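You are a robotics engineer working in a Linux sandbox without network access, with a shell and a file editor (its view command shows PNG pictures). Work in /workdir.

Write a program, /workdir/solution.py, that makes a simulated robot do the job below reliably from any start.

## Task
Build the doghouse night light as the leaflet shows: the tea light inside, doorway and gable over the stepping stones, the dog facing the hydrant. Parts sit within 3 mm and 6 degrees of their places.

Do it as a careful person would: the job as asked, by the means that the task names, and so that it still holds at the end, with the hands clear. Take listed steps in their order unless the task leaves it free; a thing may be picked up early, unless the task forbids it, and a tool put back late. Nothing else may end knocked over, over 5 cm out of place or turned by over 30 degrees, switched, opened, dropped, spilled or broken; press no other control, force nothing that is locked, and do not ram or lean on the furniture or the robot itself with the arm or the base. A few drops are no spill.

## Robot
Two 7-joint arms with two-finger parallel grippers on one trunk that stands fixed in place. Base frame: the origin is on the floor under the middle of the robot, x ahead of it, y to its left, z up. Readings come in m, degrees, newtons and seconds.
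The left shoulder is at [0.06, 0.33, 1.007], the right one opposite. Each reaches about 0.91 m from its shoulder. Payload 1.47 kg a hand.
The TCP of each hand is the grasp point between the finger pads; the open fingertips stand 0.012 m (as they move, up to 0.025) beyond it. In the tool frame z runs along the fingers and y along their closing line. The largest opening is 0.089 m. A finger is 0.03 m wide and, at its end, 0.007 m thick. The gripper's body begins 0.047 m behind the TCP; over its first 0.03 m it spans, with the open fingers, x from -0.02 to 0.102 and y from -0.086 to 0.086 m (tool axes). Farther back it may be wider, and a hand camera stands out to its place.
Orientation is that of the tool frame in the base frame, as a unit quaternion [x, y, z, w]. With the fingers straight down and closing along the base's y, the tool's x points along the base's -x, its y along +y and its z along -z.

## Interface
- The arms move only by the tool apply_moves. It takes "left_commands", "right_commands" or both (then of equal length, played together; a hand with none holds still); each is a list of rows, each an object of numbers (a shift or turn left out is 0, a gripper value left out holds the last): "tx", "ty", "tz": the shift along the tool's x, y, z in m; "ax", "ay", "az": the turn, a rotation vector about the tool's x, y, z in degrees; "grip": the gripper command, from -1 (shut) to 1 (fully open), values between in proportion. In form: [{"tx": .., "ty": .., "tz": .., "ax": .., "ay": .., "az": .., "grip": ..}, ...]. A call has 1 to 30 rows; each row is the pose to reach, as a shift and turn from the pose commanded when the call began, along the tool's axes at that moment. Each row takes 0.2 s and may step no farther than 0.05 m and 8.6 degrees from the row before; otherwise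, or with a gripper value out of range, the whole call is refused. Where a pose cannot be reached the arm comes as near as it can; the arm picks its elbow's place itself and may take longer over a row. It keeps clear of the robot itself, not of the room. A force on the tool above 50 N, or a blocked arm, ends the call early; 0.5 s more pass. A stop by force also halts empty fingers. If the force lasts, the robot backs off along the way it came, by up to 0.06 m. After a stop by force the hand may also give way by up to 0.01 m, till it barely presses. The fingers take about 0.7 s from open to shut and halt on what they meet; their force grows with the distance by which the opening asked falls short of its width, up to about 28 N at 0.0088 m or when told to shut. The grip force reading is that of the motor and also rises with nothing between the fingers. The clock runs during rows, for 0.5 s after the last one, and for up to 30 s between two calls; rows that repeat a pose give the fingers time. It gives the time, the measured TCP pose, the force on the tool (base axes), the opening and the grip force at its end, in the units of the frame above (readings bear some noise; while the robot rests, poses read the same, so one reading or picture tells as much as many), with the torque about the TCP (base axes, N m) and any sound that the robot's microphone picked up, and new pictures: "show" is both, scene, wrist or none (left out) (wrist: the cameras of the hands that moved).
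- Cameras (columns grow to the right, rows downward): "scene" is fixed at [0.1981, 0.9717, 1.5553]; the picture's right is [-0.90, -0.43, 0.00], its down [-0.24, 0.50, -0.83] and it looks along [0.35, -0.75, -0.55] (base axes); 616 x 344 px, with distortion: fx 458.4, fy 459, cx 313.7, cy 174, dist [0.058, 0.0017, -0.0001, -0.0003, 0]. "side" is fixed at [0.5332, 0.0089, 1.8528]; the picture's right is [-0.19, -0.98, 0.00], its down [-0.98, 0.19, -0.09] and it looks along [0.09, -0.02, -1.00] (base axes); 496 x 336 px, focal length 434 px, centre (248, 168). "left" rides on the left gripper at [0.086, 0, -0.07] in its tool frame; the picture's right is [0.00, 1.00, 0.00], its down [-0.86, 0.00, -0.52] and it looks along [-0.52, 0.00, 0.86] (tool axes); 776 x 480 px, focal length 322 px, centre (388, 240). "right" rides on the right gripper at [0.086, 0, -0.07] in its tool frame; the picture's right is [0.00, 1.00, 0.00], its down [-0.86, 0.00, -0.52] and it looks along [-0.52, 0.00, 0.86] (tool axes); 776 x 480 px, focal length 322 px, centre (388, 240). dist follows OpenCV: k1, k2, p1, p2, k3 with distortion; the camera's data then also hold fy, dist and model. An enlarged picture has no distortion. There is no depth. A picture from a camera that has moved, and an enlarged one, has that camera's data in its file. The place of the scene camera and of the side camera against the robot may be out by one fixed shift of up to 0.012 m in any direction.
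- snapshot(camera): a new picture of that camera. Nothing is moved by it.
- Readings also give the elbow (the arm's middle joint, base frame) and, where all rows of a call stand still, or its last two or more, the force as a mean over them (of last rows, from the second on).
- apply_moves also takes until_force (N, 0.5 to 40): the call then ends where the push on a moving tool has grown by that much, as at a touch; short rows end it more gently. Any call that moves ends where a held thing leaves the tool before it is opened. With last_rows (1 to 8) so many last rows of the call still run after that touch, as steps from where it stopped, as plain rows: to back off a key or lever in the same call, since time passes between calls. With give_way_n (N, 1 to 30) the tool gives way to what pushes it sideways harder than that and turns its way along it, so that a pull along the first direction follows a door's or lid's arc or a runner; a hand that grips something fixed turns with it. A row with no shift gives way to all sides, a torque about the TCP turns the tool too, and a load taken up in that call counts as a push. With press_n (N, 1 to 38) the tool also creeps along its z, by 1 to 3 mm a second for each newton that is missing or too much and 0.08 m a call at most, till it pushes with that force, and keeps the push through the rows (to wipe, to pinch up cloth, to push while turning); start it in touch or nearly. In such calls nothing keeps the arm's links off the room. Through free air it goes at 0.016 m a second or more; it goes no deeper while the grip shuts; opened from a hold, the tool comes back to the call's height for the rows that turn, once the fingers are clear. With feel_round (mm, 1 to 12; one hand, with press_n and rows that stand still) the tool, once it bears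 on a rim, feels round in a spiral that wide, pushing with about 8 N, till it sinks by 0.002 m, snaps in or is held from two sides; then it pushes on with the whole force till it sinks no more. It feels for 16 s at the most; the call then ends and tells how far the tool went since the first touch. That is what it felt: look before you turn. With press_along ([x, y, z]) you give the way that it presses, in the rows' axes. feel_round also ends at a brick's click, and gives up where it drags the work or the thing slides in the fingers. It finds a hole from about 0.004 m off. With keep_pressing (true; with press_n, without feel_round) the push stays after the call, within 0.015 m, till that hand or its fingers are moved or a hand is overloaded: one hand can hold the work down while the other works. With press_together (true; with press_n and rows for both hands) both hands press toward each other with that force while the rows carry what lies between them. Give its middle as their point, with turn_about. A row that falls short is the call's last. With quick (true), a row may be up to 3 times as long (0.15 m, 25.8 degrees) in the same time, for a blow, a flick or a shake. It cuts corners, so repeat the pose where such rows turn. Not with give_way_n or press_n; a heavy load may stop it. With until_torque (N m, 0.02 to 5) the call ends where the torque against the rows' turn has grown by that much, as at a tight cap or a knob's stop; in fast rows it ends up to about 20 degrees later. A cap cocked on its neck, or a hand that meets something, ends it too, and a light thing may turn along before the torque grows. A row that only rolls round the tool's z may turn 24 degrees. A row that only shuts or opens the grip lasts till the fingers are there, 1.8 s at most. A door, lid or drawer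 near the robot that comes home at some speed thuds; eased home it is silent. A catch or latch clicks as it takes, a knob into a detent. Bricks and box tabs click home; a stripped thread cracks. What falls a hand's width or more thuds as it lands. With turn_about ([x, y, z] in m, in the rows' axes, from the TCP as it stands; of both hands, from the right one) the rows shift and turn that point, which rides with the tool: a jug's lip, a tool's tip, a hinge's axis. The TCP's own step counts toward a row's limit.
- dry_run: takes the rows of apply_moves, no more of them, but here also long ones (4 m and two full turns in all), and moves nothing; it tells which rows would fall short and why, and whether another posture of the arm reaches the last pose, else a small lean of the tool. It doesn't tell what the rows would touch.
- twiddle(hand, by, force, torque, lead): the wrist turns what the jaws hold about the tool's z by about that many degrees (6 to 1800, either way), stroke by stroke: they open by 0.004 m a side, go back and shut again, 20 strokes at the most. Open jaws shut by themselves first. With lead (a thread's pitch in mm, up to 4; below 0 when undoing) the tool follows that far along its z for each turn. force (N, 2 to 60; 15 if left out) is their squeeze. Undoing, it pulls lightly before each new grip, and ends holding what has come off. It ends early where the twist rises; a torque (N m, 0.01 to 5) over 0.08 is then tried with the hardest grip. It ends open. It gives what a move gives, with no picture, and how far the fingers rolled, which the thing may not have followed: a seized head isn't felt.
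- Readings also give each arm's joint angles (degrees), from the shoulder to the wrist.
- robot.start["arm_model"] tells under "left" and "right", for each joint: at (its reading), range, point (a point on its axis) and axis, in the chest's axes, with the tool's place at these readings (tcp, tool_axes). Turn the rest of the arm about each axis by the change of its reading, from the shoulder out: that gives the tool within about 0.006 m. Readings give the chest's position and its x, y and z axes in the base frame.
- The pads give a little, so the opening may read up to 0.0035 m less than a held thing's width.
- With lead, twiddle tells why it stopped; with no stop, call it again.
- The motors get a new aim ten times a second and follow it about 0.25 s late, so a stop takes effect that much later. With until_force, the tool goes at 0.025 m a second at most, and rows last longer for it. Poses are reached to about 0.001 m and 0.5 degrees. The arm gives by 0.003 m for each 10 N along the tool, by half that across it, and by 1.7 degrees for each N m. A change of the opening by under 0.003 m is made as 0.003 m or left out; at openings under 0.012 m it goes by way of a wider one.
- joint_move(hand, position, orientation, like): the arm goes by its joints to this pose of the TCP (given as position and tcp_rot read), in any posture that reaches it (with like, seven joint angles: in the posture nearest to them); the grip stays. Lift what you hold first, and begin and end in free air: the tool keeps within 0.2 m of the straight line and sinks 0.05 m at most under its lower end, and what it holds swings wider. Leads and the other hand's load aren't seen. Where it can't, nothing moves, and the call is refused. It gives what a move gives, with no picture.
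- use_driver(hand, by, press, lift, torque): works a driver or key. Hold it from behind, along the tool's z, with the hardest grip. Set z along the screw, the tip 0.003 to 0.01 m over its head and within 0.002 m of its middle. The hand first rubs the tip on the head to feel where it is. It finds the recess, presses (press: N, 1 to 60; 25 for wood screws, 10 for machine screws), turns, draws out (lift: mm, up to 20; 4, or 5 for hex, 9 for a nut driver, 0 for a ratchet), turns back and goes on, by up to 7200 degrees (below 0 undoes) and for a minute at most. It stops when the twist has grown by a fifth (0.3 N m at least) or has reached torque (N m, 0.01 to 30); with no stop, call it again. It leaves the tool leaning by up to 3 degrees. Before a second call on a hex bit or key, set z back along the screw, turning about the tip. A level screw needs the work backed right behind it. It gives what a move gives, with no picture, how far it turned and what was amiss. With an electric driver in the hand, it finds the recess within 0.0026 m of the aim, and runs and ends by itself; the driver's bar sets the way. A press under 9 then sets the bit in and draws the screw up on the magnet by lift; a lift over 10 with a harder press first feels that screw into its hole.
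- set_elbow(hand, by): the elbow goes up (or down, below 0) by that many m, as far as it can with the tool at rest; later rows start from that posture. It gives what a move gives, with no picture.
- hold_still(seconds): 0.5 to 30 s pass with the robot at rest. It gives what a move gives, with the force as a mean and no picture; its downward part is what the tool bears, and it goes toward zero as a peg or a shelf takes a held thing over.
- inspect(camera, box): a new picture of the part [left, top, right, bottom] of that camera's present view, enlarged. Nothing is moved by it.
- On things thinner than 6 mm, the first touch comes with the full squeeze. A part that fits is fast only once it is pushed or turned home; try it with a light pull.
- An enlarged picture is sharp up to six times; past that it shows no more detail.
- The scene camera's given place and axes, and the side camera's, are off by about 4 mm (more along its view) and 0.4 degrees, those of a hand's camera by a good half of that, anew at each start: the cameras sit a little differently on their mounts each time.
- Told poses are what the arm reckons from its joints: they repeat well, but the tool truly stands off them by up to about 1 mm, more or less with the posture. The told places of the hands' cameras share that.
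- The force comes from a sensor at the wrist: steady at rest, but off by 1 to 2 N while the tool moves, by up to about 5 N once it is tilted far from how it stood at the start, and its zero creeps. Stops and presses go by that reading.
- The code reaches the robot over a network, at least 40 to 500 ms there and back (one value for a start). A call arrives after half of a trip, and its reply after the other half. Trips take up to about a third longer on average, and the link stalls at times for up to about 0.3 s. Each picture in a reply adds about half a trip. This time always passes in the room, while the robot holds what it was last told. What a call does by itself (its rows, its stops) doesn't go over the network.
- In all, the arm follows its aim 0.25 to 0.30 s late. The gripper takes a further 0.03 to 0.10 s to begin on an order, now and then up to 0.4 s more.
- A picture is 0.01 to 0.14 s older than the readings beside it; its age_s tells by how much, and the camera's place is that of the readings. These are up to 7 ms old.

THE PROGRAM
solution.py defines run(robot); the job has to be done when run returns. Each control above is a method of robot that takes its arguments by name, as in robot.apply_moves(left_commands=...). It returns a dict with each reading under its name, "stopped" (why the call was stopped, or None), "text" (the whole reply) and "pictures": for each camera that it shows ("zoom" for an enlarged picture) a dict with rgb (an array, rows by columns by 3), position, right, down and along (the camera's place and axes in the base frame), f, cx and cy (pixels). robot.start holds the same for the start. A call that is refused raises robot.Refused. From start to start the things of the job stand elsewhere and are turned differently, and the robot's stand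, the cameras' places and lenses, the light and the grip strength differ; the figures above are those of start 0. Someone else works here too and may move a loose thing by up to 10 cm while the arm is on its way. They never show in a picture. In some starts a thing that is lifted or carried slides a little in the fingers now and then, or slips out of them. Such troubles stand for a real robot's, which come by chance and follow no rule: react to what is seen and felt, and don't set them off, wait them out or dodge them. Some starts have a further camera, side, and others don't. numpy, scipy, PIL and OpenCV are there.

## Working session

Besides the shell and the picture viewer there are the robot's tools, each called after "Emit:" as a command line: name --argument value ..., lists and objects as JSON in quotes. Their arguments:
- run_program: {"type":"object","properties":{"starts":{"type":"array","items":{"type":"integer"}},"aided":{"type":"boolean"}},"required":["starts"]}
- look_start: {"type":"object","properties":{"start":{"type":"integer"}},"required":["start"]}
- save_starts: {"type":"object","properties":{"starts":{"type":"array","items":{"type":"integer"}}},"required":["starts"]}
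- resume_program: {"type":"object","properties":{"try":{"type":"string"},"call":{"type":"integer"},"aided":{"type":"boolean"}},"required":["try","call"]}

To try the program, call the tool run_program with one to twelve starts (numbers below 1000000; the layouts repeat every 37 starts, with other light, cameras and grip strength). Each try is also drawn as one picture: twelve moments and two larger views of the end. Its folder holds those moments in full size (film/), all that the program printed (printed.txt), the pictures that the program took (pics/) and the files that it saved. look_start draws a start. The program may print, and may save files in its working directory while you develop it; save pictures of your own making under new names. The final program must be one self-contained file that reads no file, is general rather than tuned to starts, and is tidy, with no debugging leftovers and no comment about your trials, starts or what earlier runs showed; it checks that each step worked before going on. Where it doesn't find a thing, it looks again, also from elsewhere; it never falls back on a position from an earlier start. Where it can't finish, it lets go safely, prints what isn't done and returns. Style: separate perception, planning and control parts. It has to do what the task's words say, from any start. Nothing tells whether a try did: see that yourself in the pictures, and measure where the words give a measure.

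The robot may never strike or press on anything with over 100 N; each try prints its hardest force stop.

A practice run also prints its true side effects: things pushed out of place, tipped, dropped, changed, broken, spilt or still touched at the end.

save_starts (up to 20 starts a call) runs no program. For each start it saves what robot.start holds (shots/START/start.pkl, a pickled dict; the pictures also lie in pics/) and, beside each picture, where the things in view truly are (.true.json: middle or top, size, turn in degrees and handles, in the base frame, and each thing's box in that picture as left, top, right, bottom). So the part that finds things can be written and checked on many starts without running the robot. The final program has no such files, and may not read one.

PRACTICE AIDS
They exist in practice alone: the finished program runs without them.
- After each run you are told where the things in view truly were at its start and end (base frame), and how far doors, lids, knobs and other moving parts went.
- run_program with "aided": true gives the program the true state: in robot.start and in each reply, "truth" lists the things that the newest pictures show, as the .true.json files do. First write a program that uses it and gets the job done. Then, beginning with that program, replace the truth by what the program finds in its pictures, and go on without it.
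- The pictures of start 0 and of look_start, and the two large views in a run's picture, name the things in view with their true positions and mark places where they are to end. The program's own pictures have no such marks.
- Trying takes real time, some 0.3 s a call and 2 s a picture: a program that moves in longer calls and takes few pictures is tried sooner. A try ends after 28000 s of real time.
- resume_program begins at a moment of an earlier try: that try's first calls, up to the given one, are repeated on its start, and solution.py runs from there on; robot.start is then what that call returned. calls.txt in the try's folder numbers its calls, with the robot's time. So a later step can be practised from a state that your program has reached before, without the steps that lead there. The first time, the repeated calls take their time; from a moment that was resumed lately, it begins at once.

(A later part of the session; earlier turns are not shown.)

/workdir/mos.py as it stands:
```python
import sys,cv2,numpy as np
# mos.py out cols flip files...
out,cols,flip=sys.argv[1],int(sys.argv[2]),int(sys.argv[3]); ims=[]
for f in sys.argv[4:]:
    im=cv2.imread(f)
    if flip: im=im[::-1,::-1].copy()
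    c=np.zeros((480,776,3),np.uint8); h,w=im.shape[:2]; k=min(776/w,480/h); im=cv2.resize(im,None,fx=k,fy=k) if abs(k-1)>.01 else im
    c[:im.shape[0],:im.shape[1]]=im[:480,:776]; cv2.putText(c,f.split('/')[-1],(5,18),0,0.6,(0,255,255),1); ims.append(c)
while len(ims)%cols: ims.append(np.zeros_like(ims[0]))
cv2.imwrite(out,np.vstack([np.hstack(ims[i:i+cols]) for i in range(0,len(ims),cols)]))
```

View /workdir/tmp/m1.png

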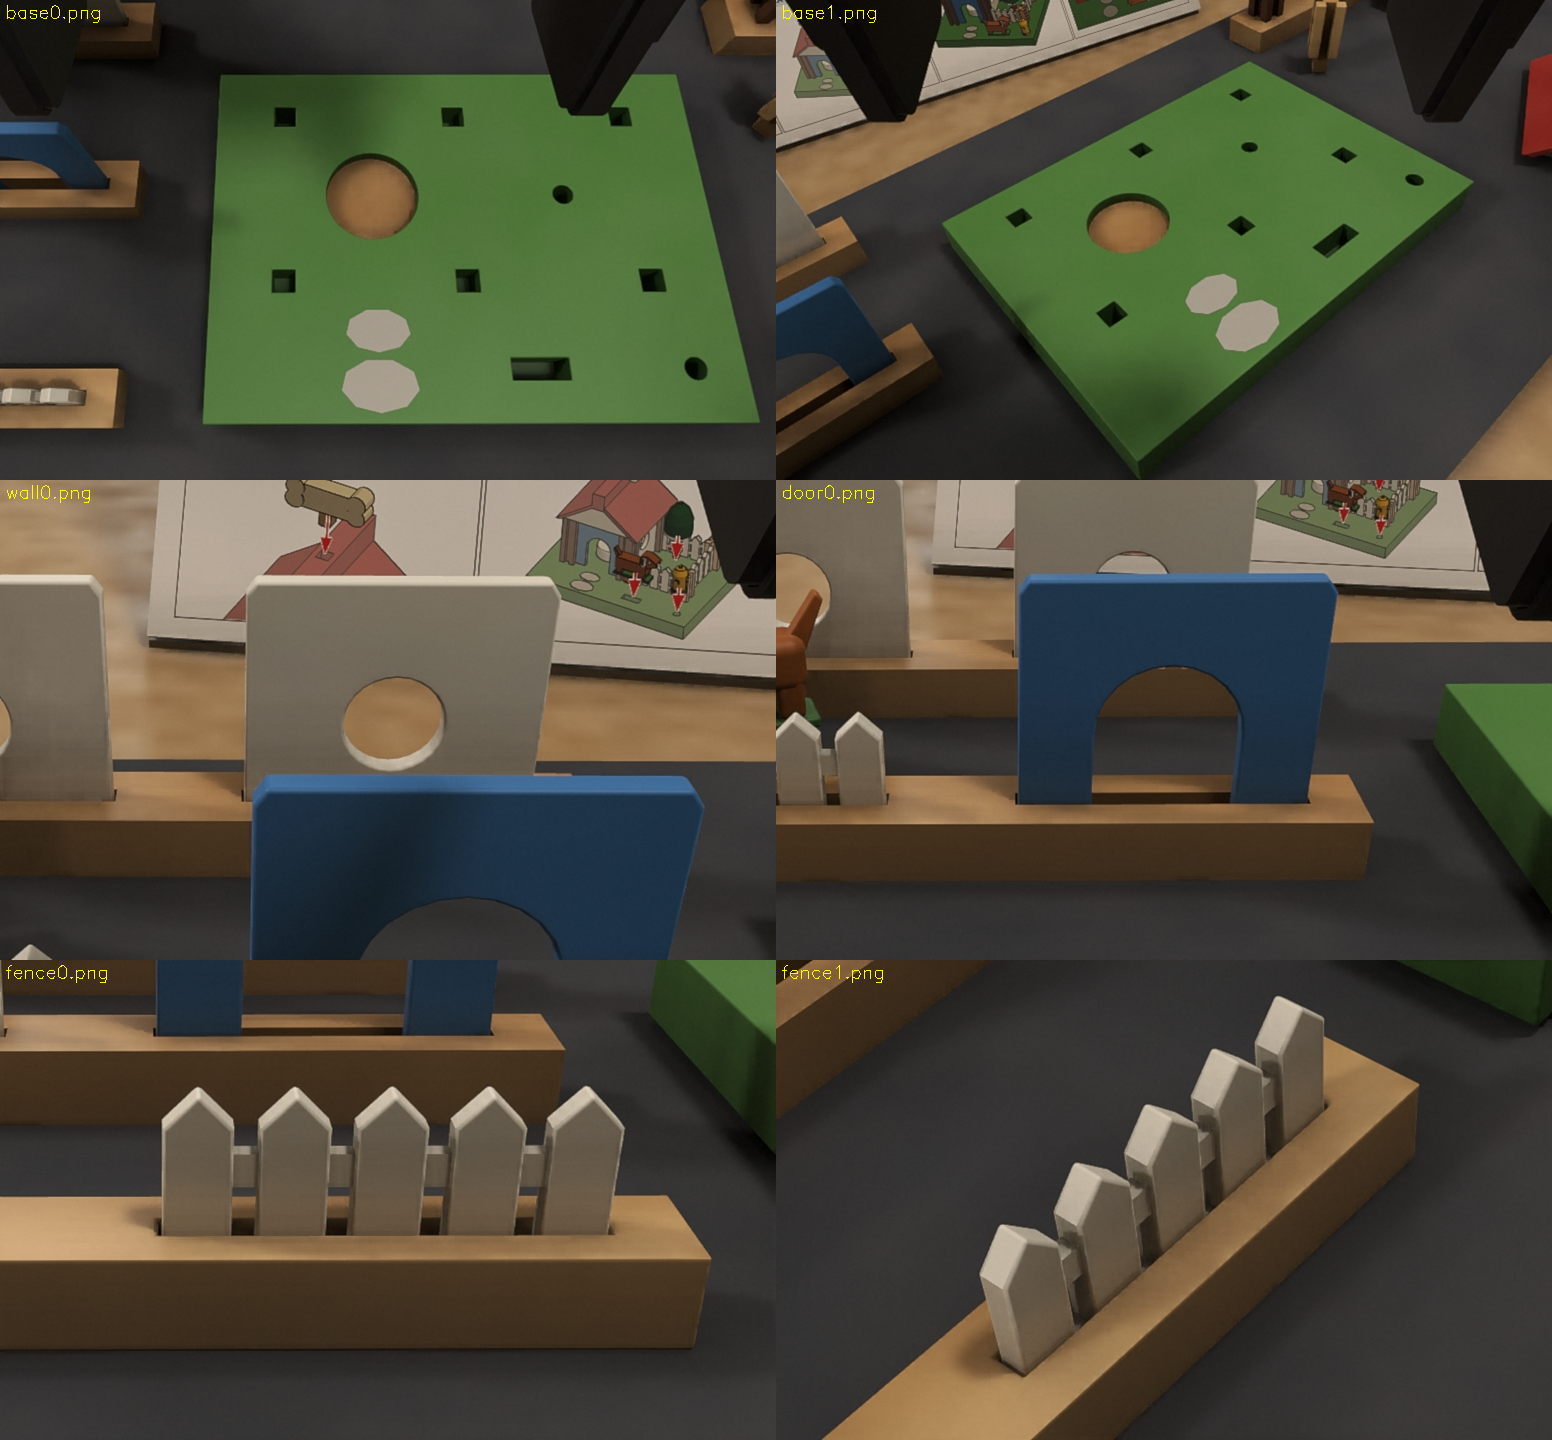

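View /workdir/tmp/m2.png

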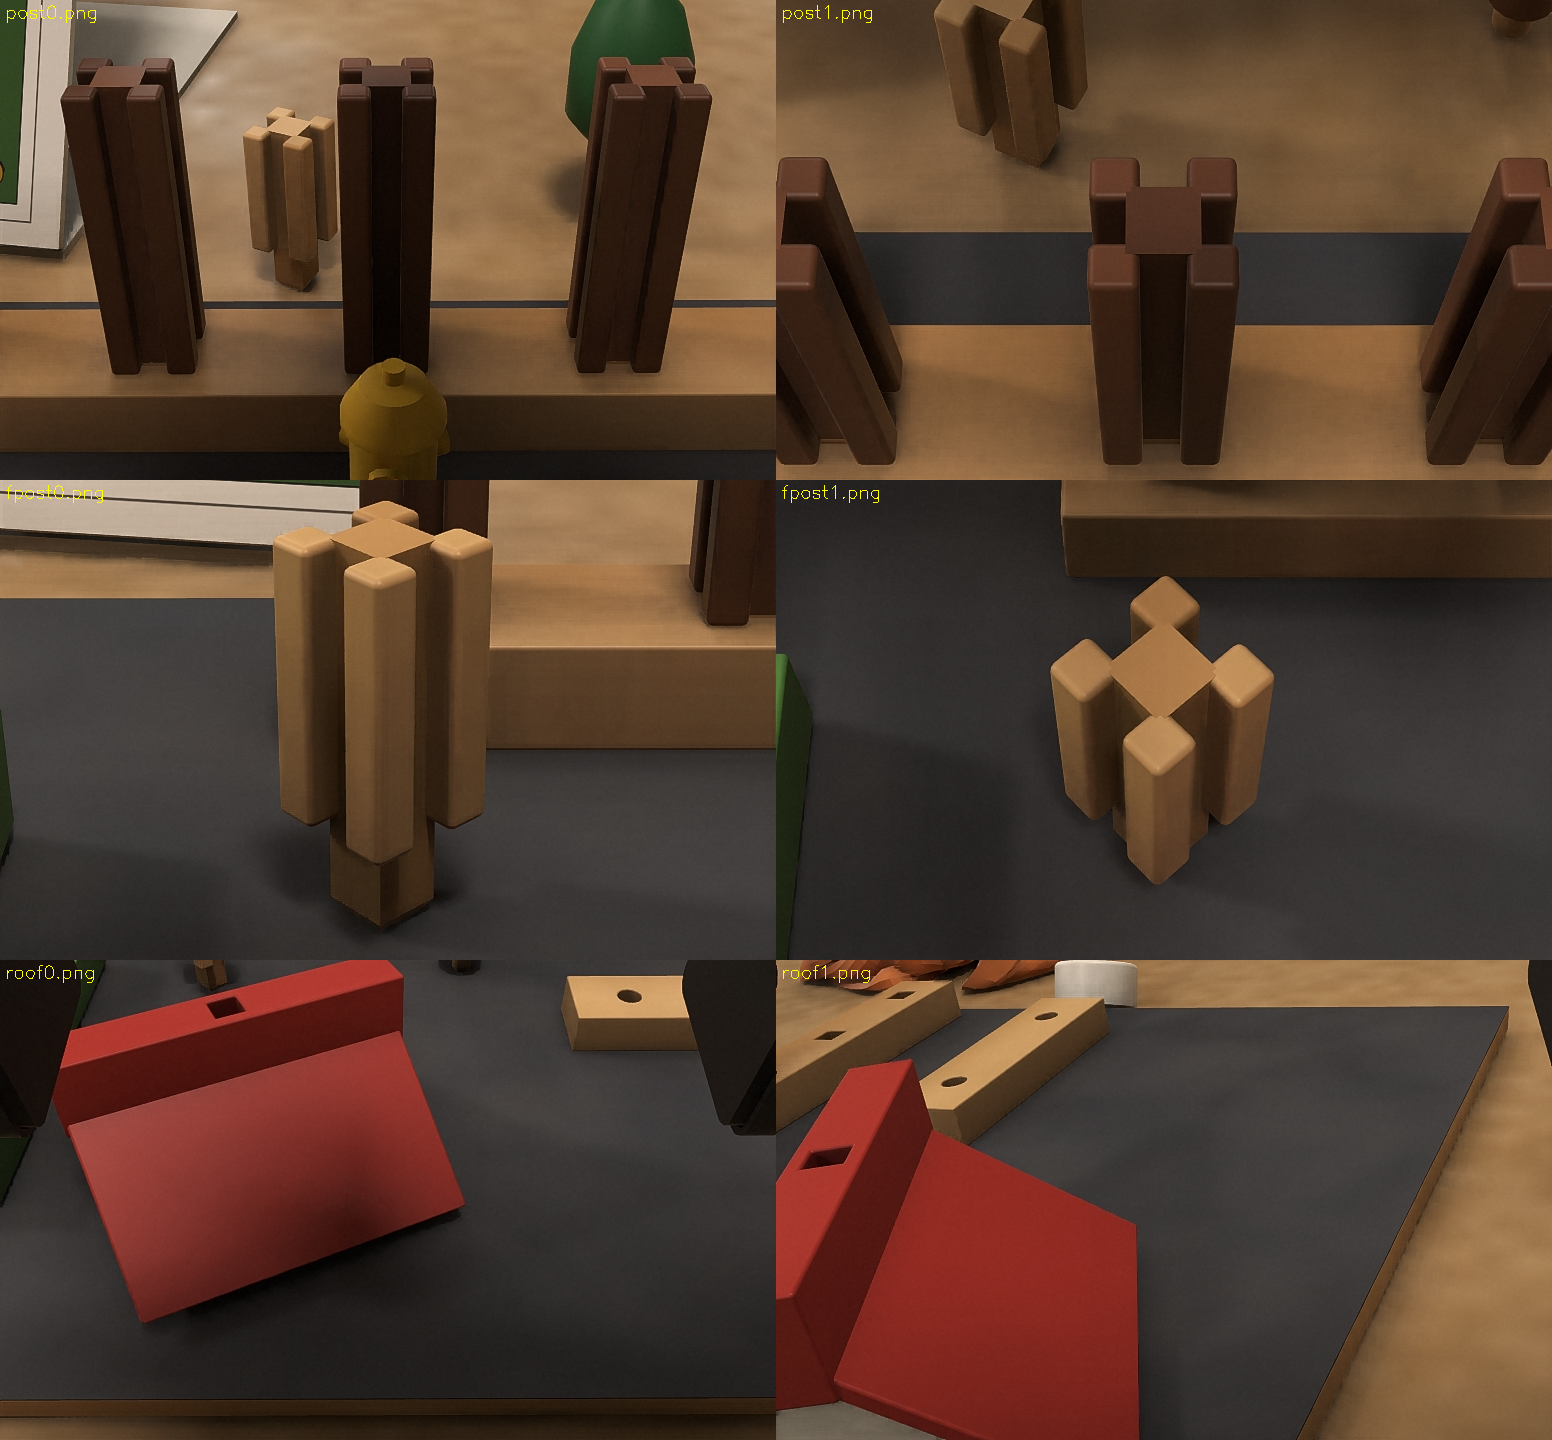

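View /workdir/tmp/m3.png

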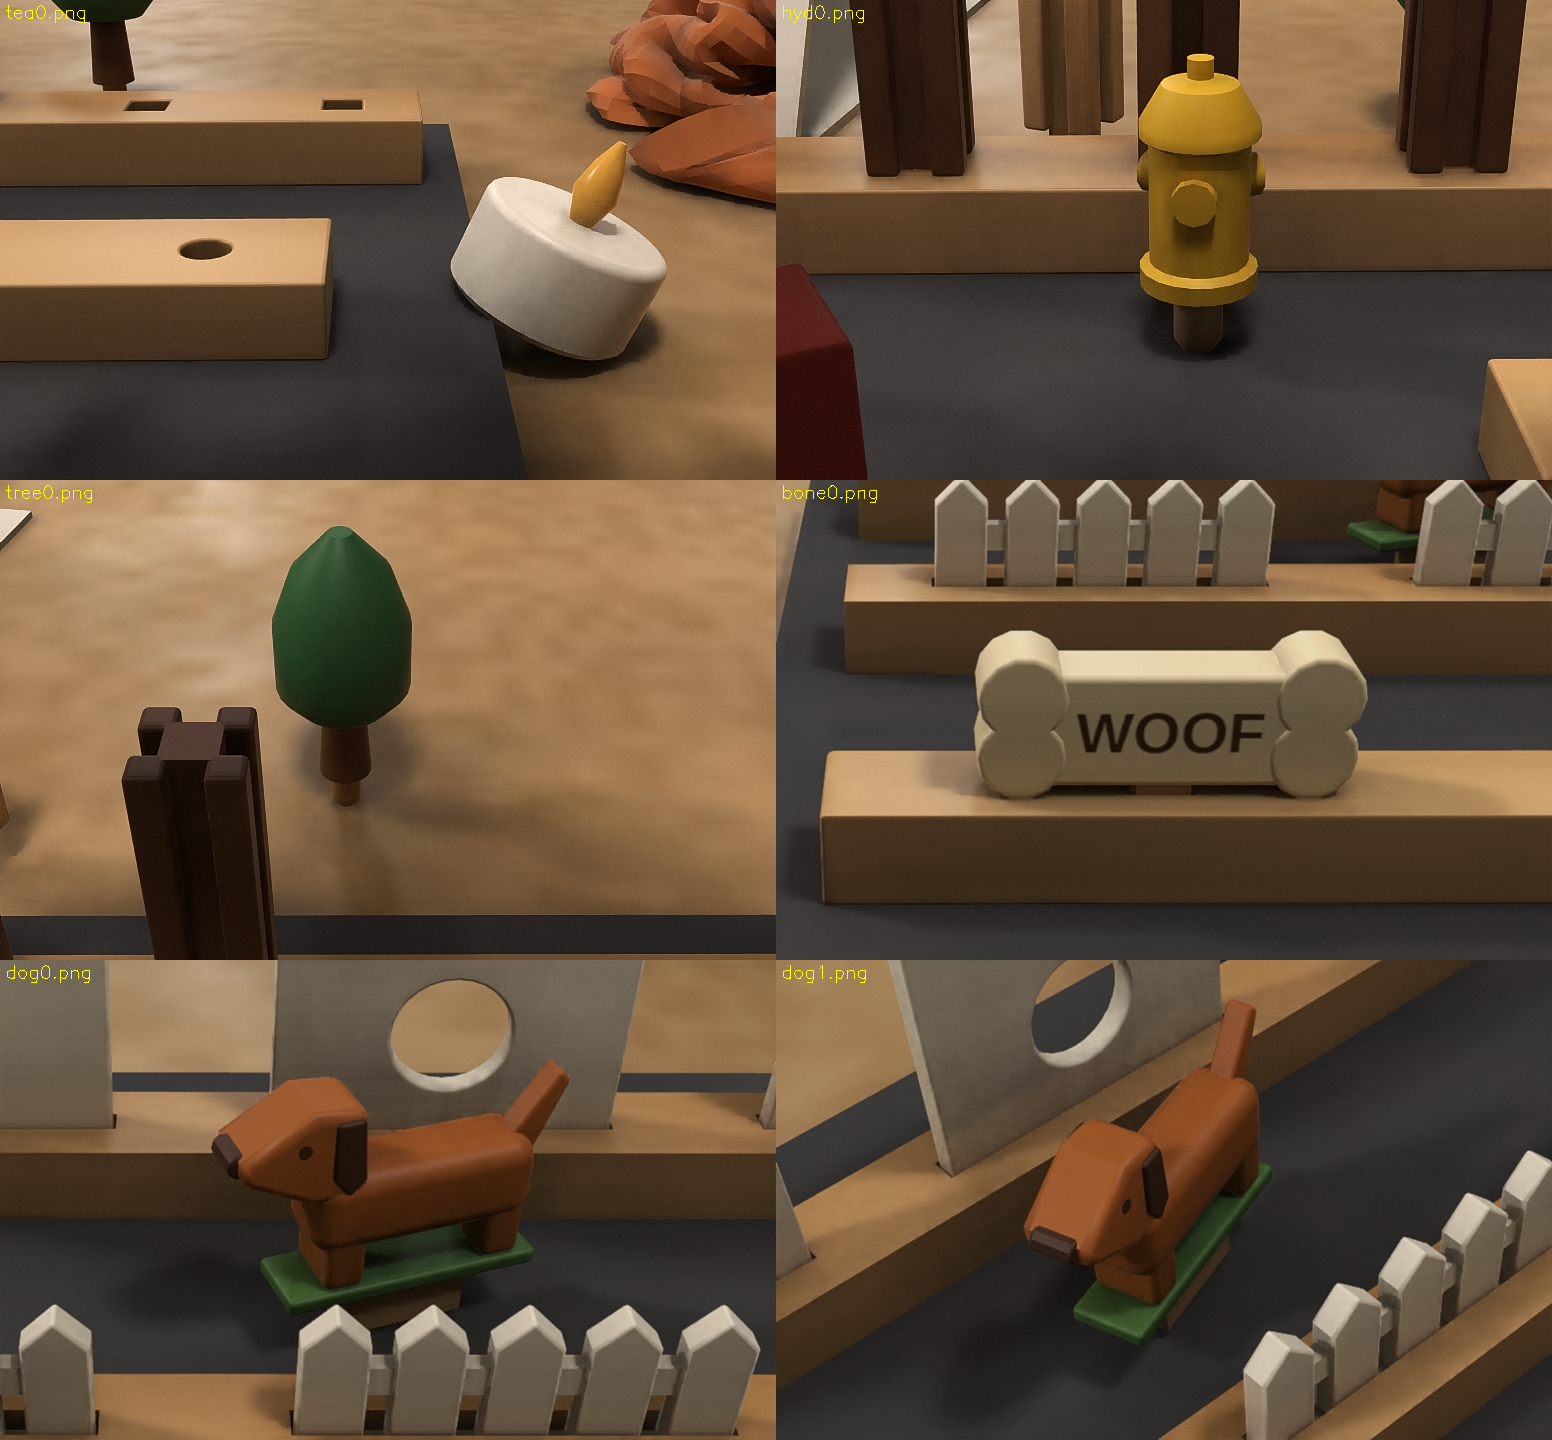

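```bash
cd /workdir && mkdir -p src && cat > src/a_geom.py <<'EOF'
import itertools
from dataclasses import dataclass, field

import cv2
import numpy as np
from scipy.spatial import ConvexHull
from scipy.spatial.transform import Rotation

MM = 1e-3
X, Y, Z = np.eye(3)


# ======================================================================
# Geometry
# ======================================================================

def unit(v):
    v = np.asarray(v, float)
    return v / np.maximum(np.linalg.norm(v, axis=-1, keepdims=True), 1e-12)


def pose(position=(0, 0, 0), rotation=None):
    T = np.eye(4)
    T[:3, 3] = position
    if rotation is not None:
        T[:3, :3] = rotation
    return T


def turn(axis, degrees):
    return pose(rotation=Rotation.from_rotvec(unit(axis) * degrees, degrees=True).as_matrix())


def shift(x=0.0, y=0.0, z=0.0):
    return pose((x, y, z))


def moved(T, offset):
    """T, displaced by an offset given in the outer frame."""
    return pose(offset) @ T


def inverse(T):
    return pose(-T[:3, :3].T @ T[:3, 3], T[:3, :3].T)


def carry(T, points):
    return points @ T[:3, :3].T + T[:3, 3]


def rotvec(R):
    return Rotation.from_matrix(R).as_rotvec()


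def nudge(T, twist):
    """T, shifted by twist[:3] and turned by twist[3:], both in its own axes."""
    return T @ pose(twist[:3], Rotation.from_rotvec(twist[3:]).as_matrix())


def twist_between(A, B):
    """The twist that nudges A into B."""
    D = inverse(A) @ B
    return np.r_[D[:3, 3], rotvec(D[:3, :3])]


def gap(A, B):
    """Distance (m) and angle (degrees) between two poses."""
    twist = twist_between(A, B)
    return np.linalg.norm(twist[:3]), np.degrees(np.linalg.norm(twist[3:]))


def angle_between(a, b):
    return np.degrees(np.arccos(np.clip(unit(a) @ unit(b), -1, 1)))


def align(a, b):
    """The smallest rotation that takes direction a to direction b."""
    axis = np.cross(a, b)
    if np.linalg.norm(axis) < 1e-9:
        axis = np.cross(a, X if abs(unit(a)[0]) < 0.9 else Y)
    return turn(axis, angle_between(a, b))


def heading(v):
    return np.degrees(np.arctan2(v[1], v[0]))
EOF
cat > src/kin.py <<'EOF'
class Chain:
    """Kinematics of one arm, for many postures at a time."""

    def __init__(self, model, chest):
        self.rest = np.radians(model["at"])
        self.limits = np.radians(model["range"])
        self.points = carry(chest, np.array(model["point"]))
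        self.axes = unit(np.array(model["axis"]) @ chest[:3, :3].T)
        axes = Rotation.from_matrix(np.array(model["tool_axes"]).T).as_matrix()
        self.tool = chest @ pose(model["tcp"], axes)
        self.shoulder = self.points[0]

    def forward(self, q):
        n = len(q)
        R, t = np.tile(np.eye(3), (n, 1, 1)), np.zeros((n, 3))
        points, axes = np.empty((n, 7, 3)), np.empty((n, 7, 3))
        for j in range(7):
            points[:, j], axes[:, j] = R @ self.points[j] + t, R @ self.axes[j]
            K = np.cross(np.eye(3), self.axes[j])
            a = (q[:, j] - self.rest[j])[:, None, None]
            R = R @ (np.eye(3) + np.sin(a) * K + (1 - np.cos(a)) * (K @ K))
            t = points[:, j] - R @ self.points[j]
        T = np.tile(np.eye(4), (n, 1, 1))
        T[:, :3, :3], T[:, :3, 3] = R @ self.tool[:3, :3], R @ self.tool[:3, 3] + t
        return T, points, axes
EOF
cat src/a_geom.py src/kin.py > tmp/k.py; cat >> tmp/k.py <<'EOF'
import pickle
np.set_printoptions(precision=4,suppress=True,linewidth=150)
s=pickle.load(open('shots/0/start.pkl','rb'))
for side in('left','right'):
    c=Chain(s['arm_model'][side],pose(s['chest position']))
    T,p,a=c.forward(np.zeros((1,7))); print(side,T[0],p[0],a[0],sep='\n')
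    for k in (1,3,5,11):
        s1=pickle.load(open(f'shots/{k}/start.pkl','rb'))
        T,p,a=c.forward(np.radians([s1[side+'_joint angles']])); print(s1[side+'_joint angles'],T[0,:3,3]-s1[side+'_position'],p[0,3]-s1[side+'_elbow'])
EOF
python3 tmp/k.py; which gcc cc g++; python3 -c "import numba" ; python3 -c "import matplotlib; print('mpl')"; head -20 runs/007_start0/calls.txt | cut -c1-200; ls -la --time-style=full-iso runs/007_start0 | head; ls -la --time-style=full-iso runs/007_start0/pics | sed -n '4p;$p'
```

```text
left
[[-1.     -0.      0.0002 -0.0409]
 [ 0.     -1.      0.0001  0.3301]
 [ 0.0002  0.0001  1.      1.8894]
 [ 0.      0.      0.      1.    ]]
[[ 0.06    0.3301  1.007 ]
 [ 0.06    0.3301  1.007 ]
 [ 0.06    0.3301  1.3   ]
 [ 0.1125  0.3301  1.3   ]
 [ 0.0351  0.3301  1.6425]
 [ 0.0351  0.3301  1.6425]
 [-0.041   0.3301  1.7396]]
[[ 0.      0.     -1.    ]
 [ 0.0001  1.      0.    ]
 [-0.0001  0.0001 -1.    ]
 [ 0.0001  1.     -0.    ]
 [-0.0002 -0.0001 -1.    ]
 [ 0.0001  1.     -0.    ]
 [-0.0002 -0.0001 -1.    ]]
[-57.0, -14.9, 6.9, 110.2, 1.8, 84.6, 129.6] [ 0.     -0.     -0.0001] [-0.0004 -0.0002 -0.0003]
[37.1, -10.0, 2.5, 109.1, 0.4, 80.9, -140.5] [ 0.0002  0.0003 -0.0005] [ 0.0001 -0.0002 -0.0003]
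[-22.4, 7.5, -13.3, 97.2, 1.7, 75.7, 144.0] [-0.0004  0.0005 -0.0007] [ 0.0006  0.     -0.0002]
[79.6, -18.5, -59.0, 120.2, -16.7, 70.4, -152.4] [-0.0005 -0.0003 -0.0004] [0.     0.0004 0.0006]
right
[[-1.      0.0002 -0.0001 -0.0411]
 [-0.0002 -1.      0.     -0.3299]
 [-0.0001  0.      1.      1.8892]
 [ 0.      0.      0.      1.    ]]
[[ 0.06   -0.3299  1.007 ]
 [ 0.06   -0.3299  1.007 ]
 [ 0.06   -0.3299  1.3   ]
 [ 0.1125 -0.3299  1.3   ]
 [ 0.0349 -0.3299  1.6424]
 [ 0.0349 -0.3299  1.6424]
 [-0.0411 -0.3299  1.7394]]
[[ 0.      0.      1.    ]
 [-0.      1.      0.    ]
 [-0.      0.      1.    ]
 [-0.      1.     -0.    ]
 [-0.0001  0.0001  1.    ]
 [-0.0001  1.     -0.0001]
 [-0.0001  0.      1.    ]]
[84.3, -26.2, -50.0, 118.3, -20.1, 79.7, -138.9] [0.0004 0.0001 0.0002] [ 0.     -0.0005 -0.0002]
[95.0, -45.7, -74.2, 107.3, -43.4, 88.8, -151.6] [ 0.0004 -0.0001  0.0001] [-0.0001  0.0006 -0.0002]
[-100.0, -29.2, 84.6, 107.8, 29.9, 77.1, 156.5] [-0.0003  0.0002 -0.0001] [ 0.0006 -0.0004 -0.0001]
[-27.5, 7.5, -15.2, 95.9, 2.0, 76.9, 137.0] [ 0.0001  0.0004 -0.0002] [ 0.0002 -0.0001 -0.0001]
1 1.1 s apply_moves
2 3.4 s apply_moves
3 4.7 s apply_moves
4 5.0 s inspect
5 6.2 s apply_moves
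6 8.3 s apply_moves
7 9.3 s apply_moves
8 9.6 s inspect
9 10.8 s apply_moves
10 12.9 s apply_moves
11 14.1 s apply_moves
12 14.4 s inspect
13 15.9 s apply_moves
14 17.5 s apply_moves
15 18.8 s apply_moves
16 19.1 s inspect
17 20.5 s apply_moves
18 21.7 s apply_moves
19 23.0 s apply_moves
20 23.2 s inspect
total 29668
drwxr-xr-x 4 agent agent    4096 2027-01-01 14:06:33.847476935 +0000 .
drwxr-xr-x 7 agent agent    4096 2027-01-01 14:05:00.563473001 +0000 ..
-rw-r--r-- 1 agent agent 1117960 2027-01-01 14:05:05.800904080 +0000 base0.pkl
-rw-r--r-- 1 agent agent  349291 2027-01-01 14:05:05.795473221 +0000 base0.png
-rw-r--r-- 1 agent agent 1117960 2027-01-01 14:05:10.027886473 +0000 base1.pkl
-rw-r--r-- 1 agent agent  395177 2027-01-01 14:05:10.023473400 +0000 base1.png
-rw-r--r-- 1 agent agent 1117960 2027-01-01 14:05:30.910860300 +0000 bone0.pkl
-rw-r--r-- 1 agent agent  377115 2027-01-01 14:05:30.907474280 +0000 bone0.png
-rw-r--r-- 1 agent agent 1117960 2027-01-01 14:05:35.892346853 +0000 bone1.pkl
-rw-r--r-- 1 agent agent    197 1970-01-01 00:00:00.000000000 +0000 000_left.json
-rw-r--r-- 1 agent agent 408658 1970-01-01 00:00:00.000000000 +0000 092_zoom.pngwhich: no gcc in (/usr/local/sbin:/usr/local/bin:/usr/sbin:/usr/bin:/sbin:/bin)
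which: no cc in (/usr/local/sbin:/usr/local/bin:/usr/sbin:/usr/bin:/sbin:/bin)
which: no g++ in (/usr/local/sbin:/usr/local/bin:/usr/sbin:/usr/bin:/sbin:/bin)
Traceback (most recent call last):
  File "<string>", line 1, in <module>
    import numba
ModuleNotFoundError: No module named 'numba'
Traceback (most recent call last):
  File "<string>", line 1, in <module>
    import matplotlib; print('mpl')
    ^^^^^^^^^^^^^^^^^
ModuleNotFoundError: No module named 'matplotlib'
```

```bash
cd /workdir && cat >> src/kin.py <<'EOF'

    def solve(self, targets, start=None, rounds=40):
        """Postures with the elbow up for an array of tool poses, and which of them are met."""
        if start is None:
            reach = targets[:, :3, 3] - 0.2 * targets[:, :3, 2] - self.shoulder
            q = np.tile(np.radians([0.0, 25, 0, 95, 0, 60, 0]), (len(targets), 1))
            q[:, 0] = np.arctan2(reach[:, 1], reach[:, 0]) * np.sign(self.axes[0, 2])
            T, _, axes = self.forward(q)
            wanted = targets[:, :3, 0]
            q[:, 6] = np.arctan2(np.sum(np.cross(T[:, :3, 0], wanted) * axes[:, 6], 1),
                                 np.sum(T[:, :3, 0] * wanted, 1))
        else:
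            q = np.array(start, float)
        for _ in range(rounds):
            T, points, axes = self.forward(q)
            spin = Rotation.from_matrix(targets[:, :3, :3] @ T[:, :3, :3].transpose(0, 2, 1)).as_rotvec()
            error = np.hstack([targets[:, :3, 3] - T[:, :3, 3], 0.3 * spin])
            J = np.concatenate([np.cross(axes, T[:, None, :3, 3] - points), 0.3 * axes], 2)
            relax = np.zeros_like(q)
            relax[:, 2] = -0.5 * q[:, 2]
            rest = error - np.einsum("nj,njk->nk", relax, J)
            gram = J.transpose(0, 2, 1) @ J + 2e-4 * np.eye(6)
            step = relax + (J @ np.linalg.solve(gram, rest[..., None]))[..., 0]
            q += step * np.minimum(1, 0.4 / np.maximum(np.abs(step).max(1, keepdims=True), 1e-9))
            q[:, :6] = np.clip(q[:, :6], self.limits[:6, 0], self.limits[:6, 1])
            q[:, 3] = np.maximum(q[:, 3], np.radians(28))
        q[:, 6] = (q[:, 6] + np.pi) % (2 * np.pi) - np.pi
        met = (np.linalg.norm(error, axis=1) < 1 * MM) & (np.abs(q[:, 6]) < self.limits[6, 1] - 0.08)
        return q, met
EOF
cat > src/explore.py <<'EOF'
import pickle, time
np.set_printoptions(precision=4,suppress=True,linewidth=150)
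CAMT=pose([0.086,0,-0.07],np.array([[0,1,0],[-0.8556,0,-0.5177],[-0.5177,0,0.8556]]).T)
def tool(p,yaw=0,pitch=0,roll=0):
    # yaw 0: camera on the far side; pitch>0: fingers lean toward the camera side
    return pose(p)@turn(Z,yaw)@turn(X,180)@turn(Y,pitch)@turn(X,roll)
class Arm:
    def __init__(s,robot,side):
        s.r=robot; s.side=side; s.chain=Chain(robot.start['arm_model'][side],pose(robot.start['chest position'])); s.take(robot.start); s.T=s.M
    def take(s,res):
        s.last=res; s.M=pose(res[s.side+'_position'],Rotation.from_quat(res[s.side+'_tcp_rot']).as_matrix()); s.q=np.array(res[s.side+'_joint angles'])
    def jump(s,T):
        q,ok=s.chain.solve(T[None])
        if not ok[0]: print('no ik',T[:3,3]); return False
        try: res=s.r.joint_move(hand=s.side,position=list(T[:3,3]),orientation=list(Rotation.from_matrix(T[:3,:3]).as_quat()),like=list(np.degrees(q[0])))
        except s.r.Refused as e: print('refused',e); return False
        s.take(res); s.T=T; print('jump',T[:3,3],np.round(np.degrees(q[0])),s.q,np.round(gap(T,s.M),4),res['stopped'],res['time_s']); return True
    def go(s,T,step=0.04,astep=8,**kw):
        while True:
            tw=twist_between(s.T,T); d=tw[:3]; a=np.degrees(tw[3:])
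            n=max(1,int(np.ceil(max(np.linalg.norm(d)/step,np.linalg.norm(a)/astep)))); m=min(n,30)
            rows=[dict(zip(('tx','ty','tz','ax','ay','az'),map(float,np.r_[d,a]*k/n))) for k in range(1,m+1)]
            res=s.r.apply_moves(**{s.side+'_commands':rows},**kw); s.T=nudge(s.T,tw*m/n); s.take(res)
            if m==n or res['stopped']: break
        print('go',T[:3,3],'err mm',np.round(1000*(s.M[:3,3]-T[:3,3]),1),round(gap(T,s.M)[1],2),s.q,res['stopped'],res['time_s'],res[s.side+'_ft_force'])
        if res['stopped'] or gap(T,s.M)[0]>0.004: s.T=s.M
        return res
    def grip(s,g):
        s.take(s.r.apply_moves(**{s.side+'_commands':[dict(grip=g)]})); print('grip',g,s.last[s.side+'_grip_width'],s.last[s.side+'_grip_force'],s.last['time_s']); return s.last
    def zoom(s,name,P,size):
        c=carry(inverse(s.M@CAMT),np.array(P)); u=np.array([388,240])+322*c[:2]/c[2]; h=min(240,max(40,322*size/c[2]/2)); w=h*776/480
        u=np.clip(u,[w,h],[776-w,480-h])
        r=s.r.inspect(camera=s.side,box=[int(u[0]-w),int(u[1]-h),int(u[0]+w),int(u[1]+h)]); s.save(name,r['pictures']['zoom'])
    def save(s,name,pic):
        pic=dict(pic); pic['tools']={a.side:a.M for a in ARMS}; pic['widths']={a.side:a.last[a.side+'_grip_width'] for a in ARMS}; pic['side']=s.side
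        cv2.imwrite(name+'.png',pic['rgb'][:,:,::-1]); pickle.dump(pic,open(name+'.pkl','wb'))
    def snap(s,name): s.save(name,s.r.snapshot(camera=s.side)['pictures'][s.side])
    def look(s,P,az,el,d,off=12,flip=None):
        # camera at azimuth az (direction of view), looking el degrees below the horizon
        best=None
        for fl in ([0,1] if flip is None else [flip]):
            pitch=(90-el+31.2+off) if fl==0 else -(90-el-31.2-off)
            R=tool([0,0,0],az+180*fl,pitch); ray=np.array([np.cos(np.radians(az))*np.cos(np.radians(el)),np.sin(np.radians(az))*np.cos(np.radians(el)),-np.sin(np.radians(el))])
            T=moved(R,np.array(P)-d*ray-carry(R,CAMT[:3,3])); q,ok=s.chain.solve(T[None])
            if ok[0] and (best is None or abs(pitch)<best[0]): best=(abs(pitch),T)
        if best is None: print('cannot look',P,az,el); return False
        T=best[1]; hi=max(T[2,3],0.95)
        if s.T[2,3]<0.95: s.go(moved(s.T,[0,0,0.95-s.T[2,3]]))
        if not s.jump(moved(T,[0,0,hi-T[2,3]])): return False
        if hi>T[2,3]: s.go(T)
        return True
ARMS=[]
def arms(robot):
    ARMS[:]=[Arm(robot,'left'),Arm(robot,'right')]; return ARMS
EOF
cat > tmp/main.py <<'EOF'
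def run(robot):
    L,R=arms(robot)
    R.jump(tool([0.55,-0.1,0.95],0))
    P=[0.56,-0.1,1.03]
    L.look(P,-80,10,0.42,flip=1); L.zoom('g_side',P,0.3)
    R.go(tool([0.55,-0.1,0.95],-80))
    L.zoom('g_back',P,0.3)
    R.snap('own_open')
    for i,g in enumerate((0,-0.5,-0.9)):
        R.grip(g); L.zoom(f'g_back{i}',[0.55,-0.1,0.99],0.16); R.snap(f'own{i}')
    R.go(tool([0.55,-0.1,0.95],10)); L.zoom('g_side2',[0.55,-0.1,0.99],0.16)
    R.go(tool([0.55,-0.1,0.95],100)); L.zoom('g_front',P,0.3)
    R.grip(-1); R.snap('own_shut')
EOF
cat src/a_geom.py src/kin.py src/explore.py tmp/main.py > solution.py
```

```text
(no output)
```

Emit:
run_program --starts '[0]'

```text
start 0: the program ran to its end; ended at 30 s after 21 calls; force stops 0; side effects: none; picture: runs/008_start0/film.png
truly, at the start (base frame, m): house post middle [0.745, -0.19, 0.794], turned -90.0 degrees; house post middle [0.745, -0.24, 0.794], turned -90.0 degrees; house post middle [0.745, -0.29, 0.794], turned -90.0 degrees; house post middle [0.745, -0.34, 0.794], turned -90.0 degrees; fence post middle [0.809, -0.265, 0.765], turned 64.0 degrees; fence post middle [0.689, -0.184, 0.776], turned -137.0 degrees; window wall middle [0.74, 0.155, 0.785], turned -90.0 degrees; window wall middle [0.74, 0.25, 0.785], turned -90.0 degrees; window wall middle [0.74, 0.345, 0.785], turned -90.0 degrees; doorway wall middle [0.655, 0.155, 0.785], turned -90.0 degrees; picket fence middle [0.655, 0.25, 0.77], turned -90.0 degrees; picket fence middle [0.655, 0.345, 0.77], turned -90.0 degrees; picket fence middle [0.565, 0.155, 0.77], turned -90.0 degrees; wooden dog middle [0.698, 0.264, 0.775], turned 110.0 degrees; bone sign middle [0.565, 0.345, 0.772], turned -90.0 degrees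; doghouse roof middle [0.527, -0.257, 0.781], turned -155.0 degrees
truly, at the end (base frame, m): house post middle [0.745, -0.19, 0.794], turned -90.0 degrees; house post middle [0.745, -0.24, 0.794], turned -90.0 degrees; house post middle [0.745, -0.29, 0.794], turned -90.0 degrees; house post middle [0.745, -0.34, 0.794], turned -90.0 degrees; fence post middle [0.809, -0.265, 0.765], turned 64.0 degrees; fence post middle [0.689, -0.184, 0.776], turned -137.0 degrees; window wall middle [0.74, 0.155, 0.785], turned -90.0 degrees; window wall middle [0.74, 0.25, 0.785], turned -90.0 degrees; window wall middle [0.74, 0.345, 0.785], turned -90.0 degrees; doorway wall middle [0.655, 0.155, 0.785], turned -90.0 degrees; picket fence middle [0.655, 0.25, 0.77], turned -90.0 degrees; picket fence middle [0.655, 0.345, 0.77], turned -90.0 degrees; picket fence middle [0.565, 0.155, 0.77], turned -90.0 degrees; wooden dog middle [0.698, 0.264, 0.775], turned 110.0 degrees; bone sign middle [0.565, 0.345, 0.772], turned -90.0 degrees; doghouse roof middle [0.527, -0.257, 0.781], turned -155.0 degrees
jump [ 0.55 -0.1   0.95] [ 25.  14.  -0. 102.   0.  64.  25.] [ 26.2  14.5  -1.2 101.5   0.3  64.2  24.8] [0.0005 0.1985] None 4.4
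jump [0.5074 0.1982 1.0984] [  0. -11.   0. 115.  38.  73.  89.] [  2.7 -11.   -2.4 115.2  37.8  72.3  89.5] [0.0004 0.17  ] None 10.2
go [ 0.55 -0.1   0.95] err mm [-0.1  0.2 -0.2] 0.16 [ 32.9  14.5  -8.7 101.7   2.6  64.  103.4] None 13.6 [0.0, -0.2, 0.2]
grip 0 0.044 0.1 16.0
grip -0.5 0.0219 0.0 18.3
grip -0.9 0.0041 0.1 20.4
go [ 0.55 -0.1   0.95] err mm [ 0.   0.1 -0.4] 0.17 [ 24.2  14.5   1.1 101.6  -0.4  64.   15.5] None 24.5 [0.0, 0.1, -0.2]
go [ 0.55 -0.1   0.95] err mm [ 0.  -0.5 -0.4] 0.29 [ 15.5  14.4  10.8 102.   -3.2  63.6 -72.8] None 28.2 [-0.2, 0.4, -0.3]
grip -1 0.0 22.6 29.7
```

```bash
cd /workdir/runs/008_start0; python3 ../../mos.py ../../tmp/m1.png 2 1 g_side.png g_back.png g_back0.png g_back2.png g_side2.png g_front.png; python3 ../../mos.py ../../tmp/m2.png 2 0 own_open.png own0.png own1.png own2.png
```

```text
(no output)
```

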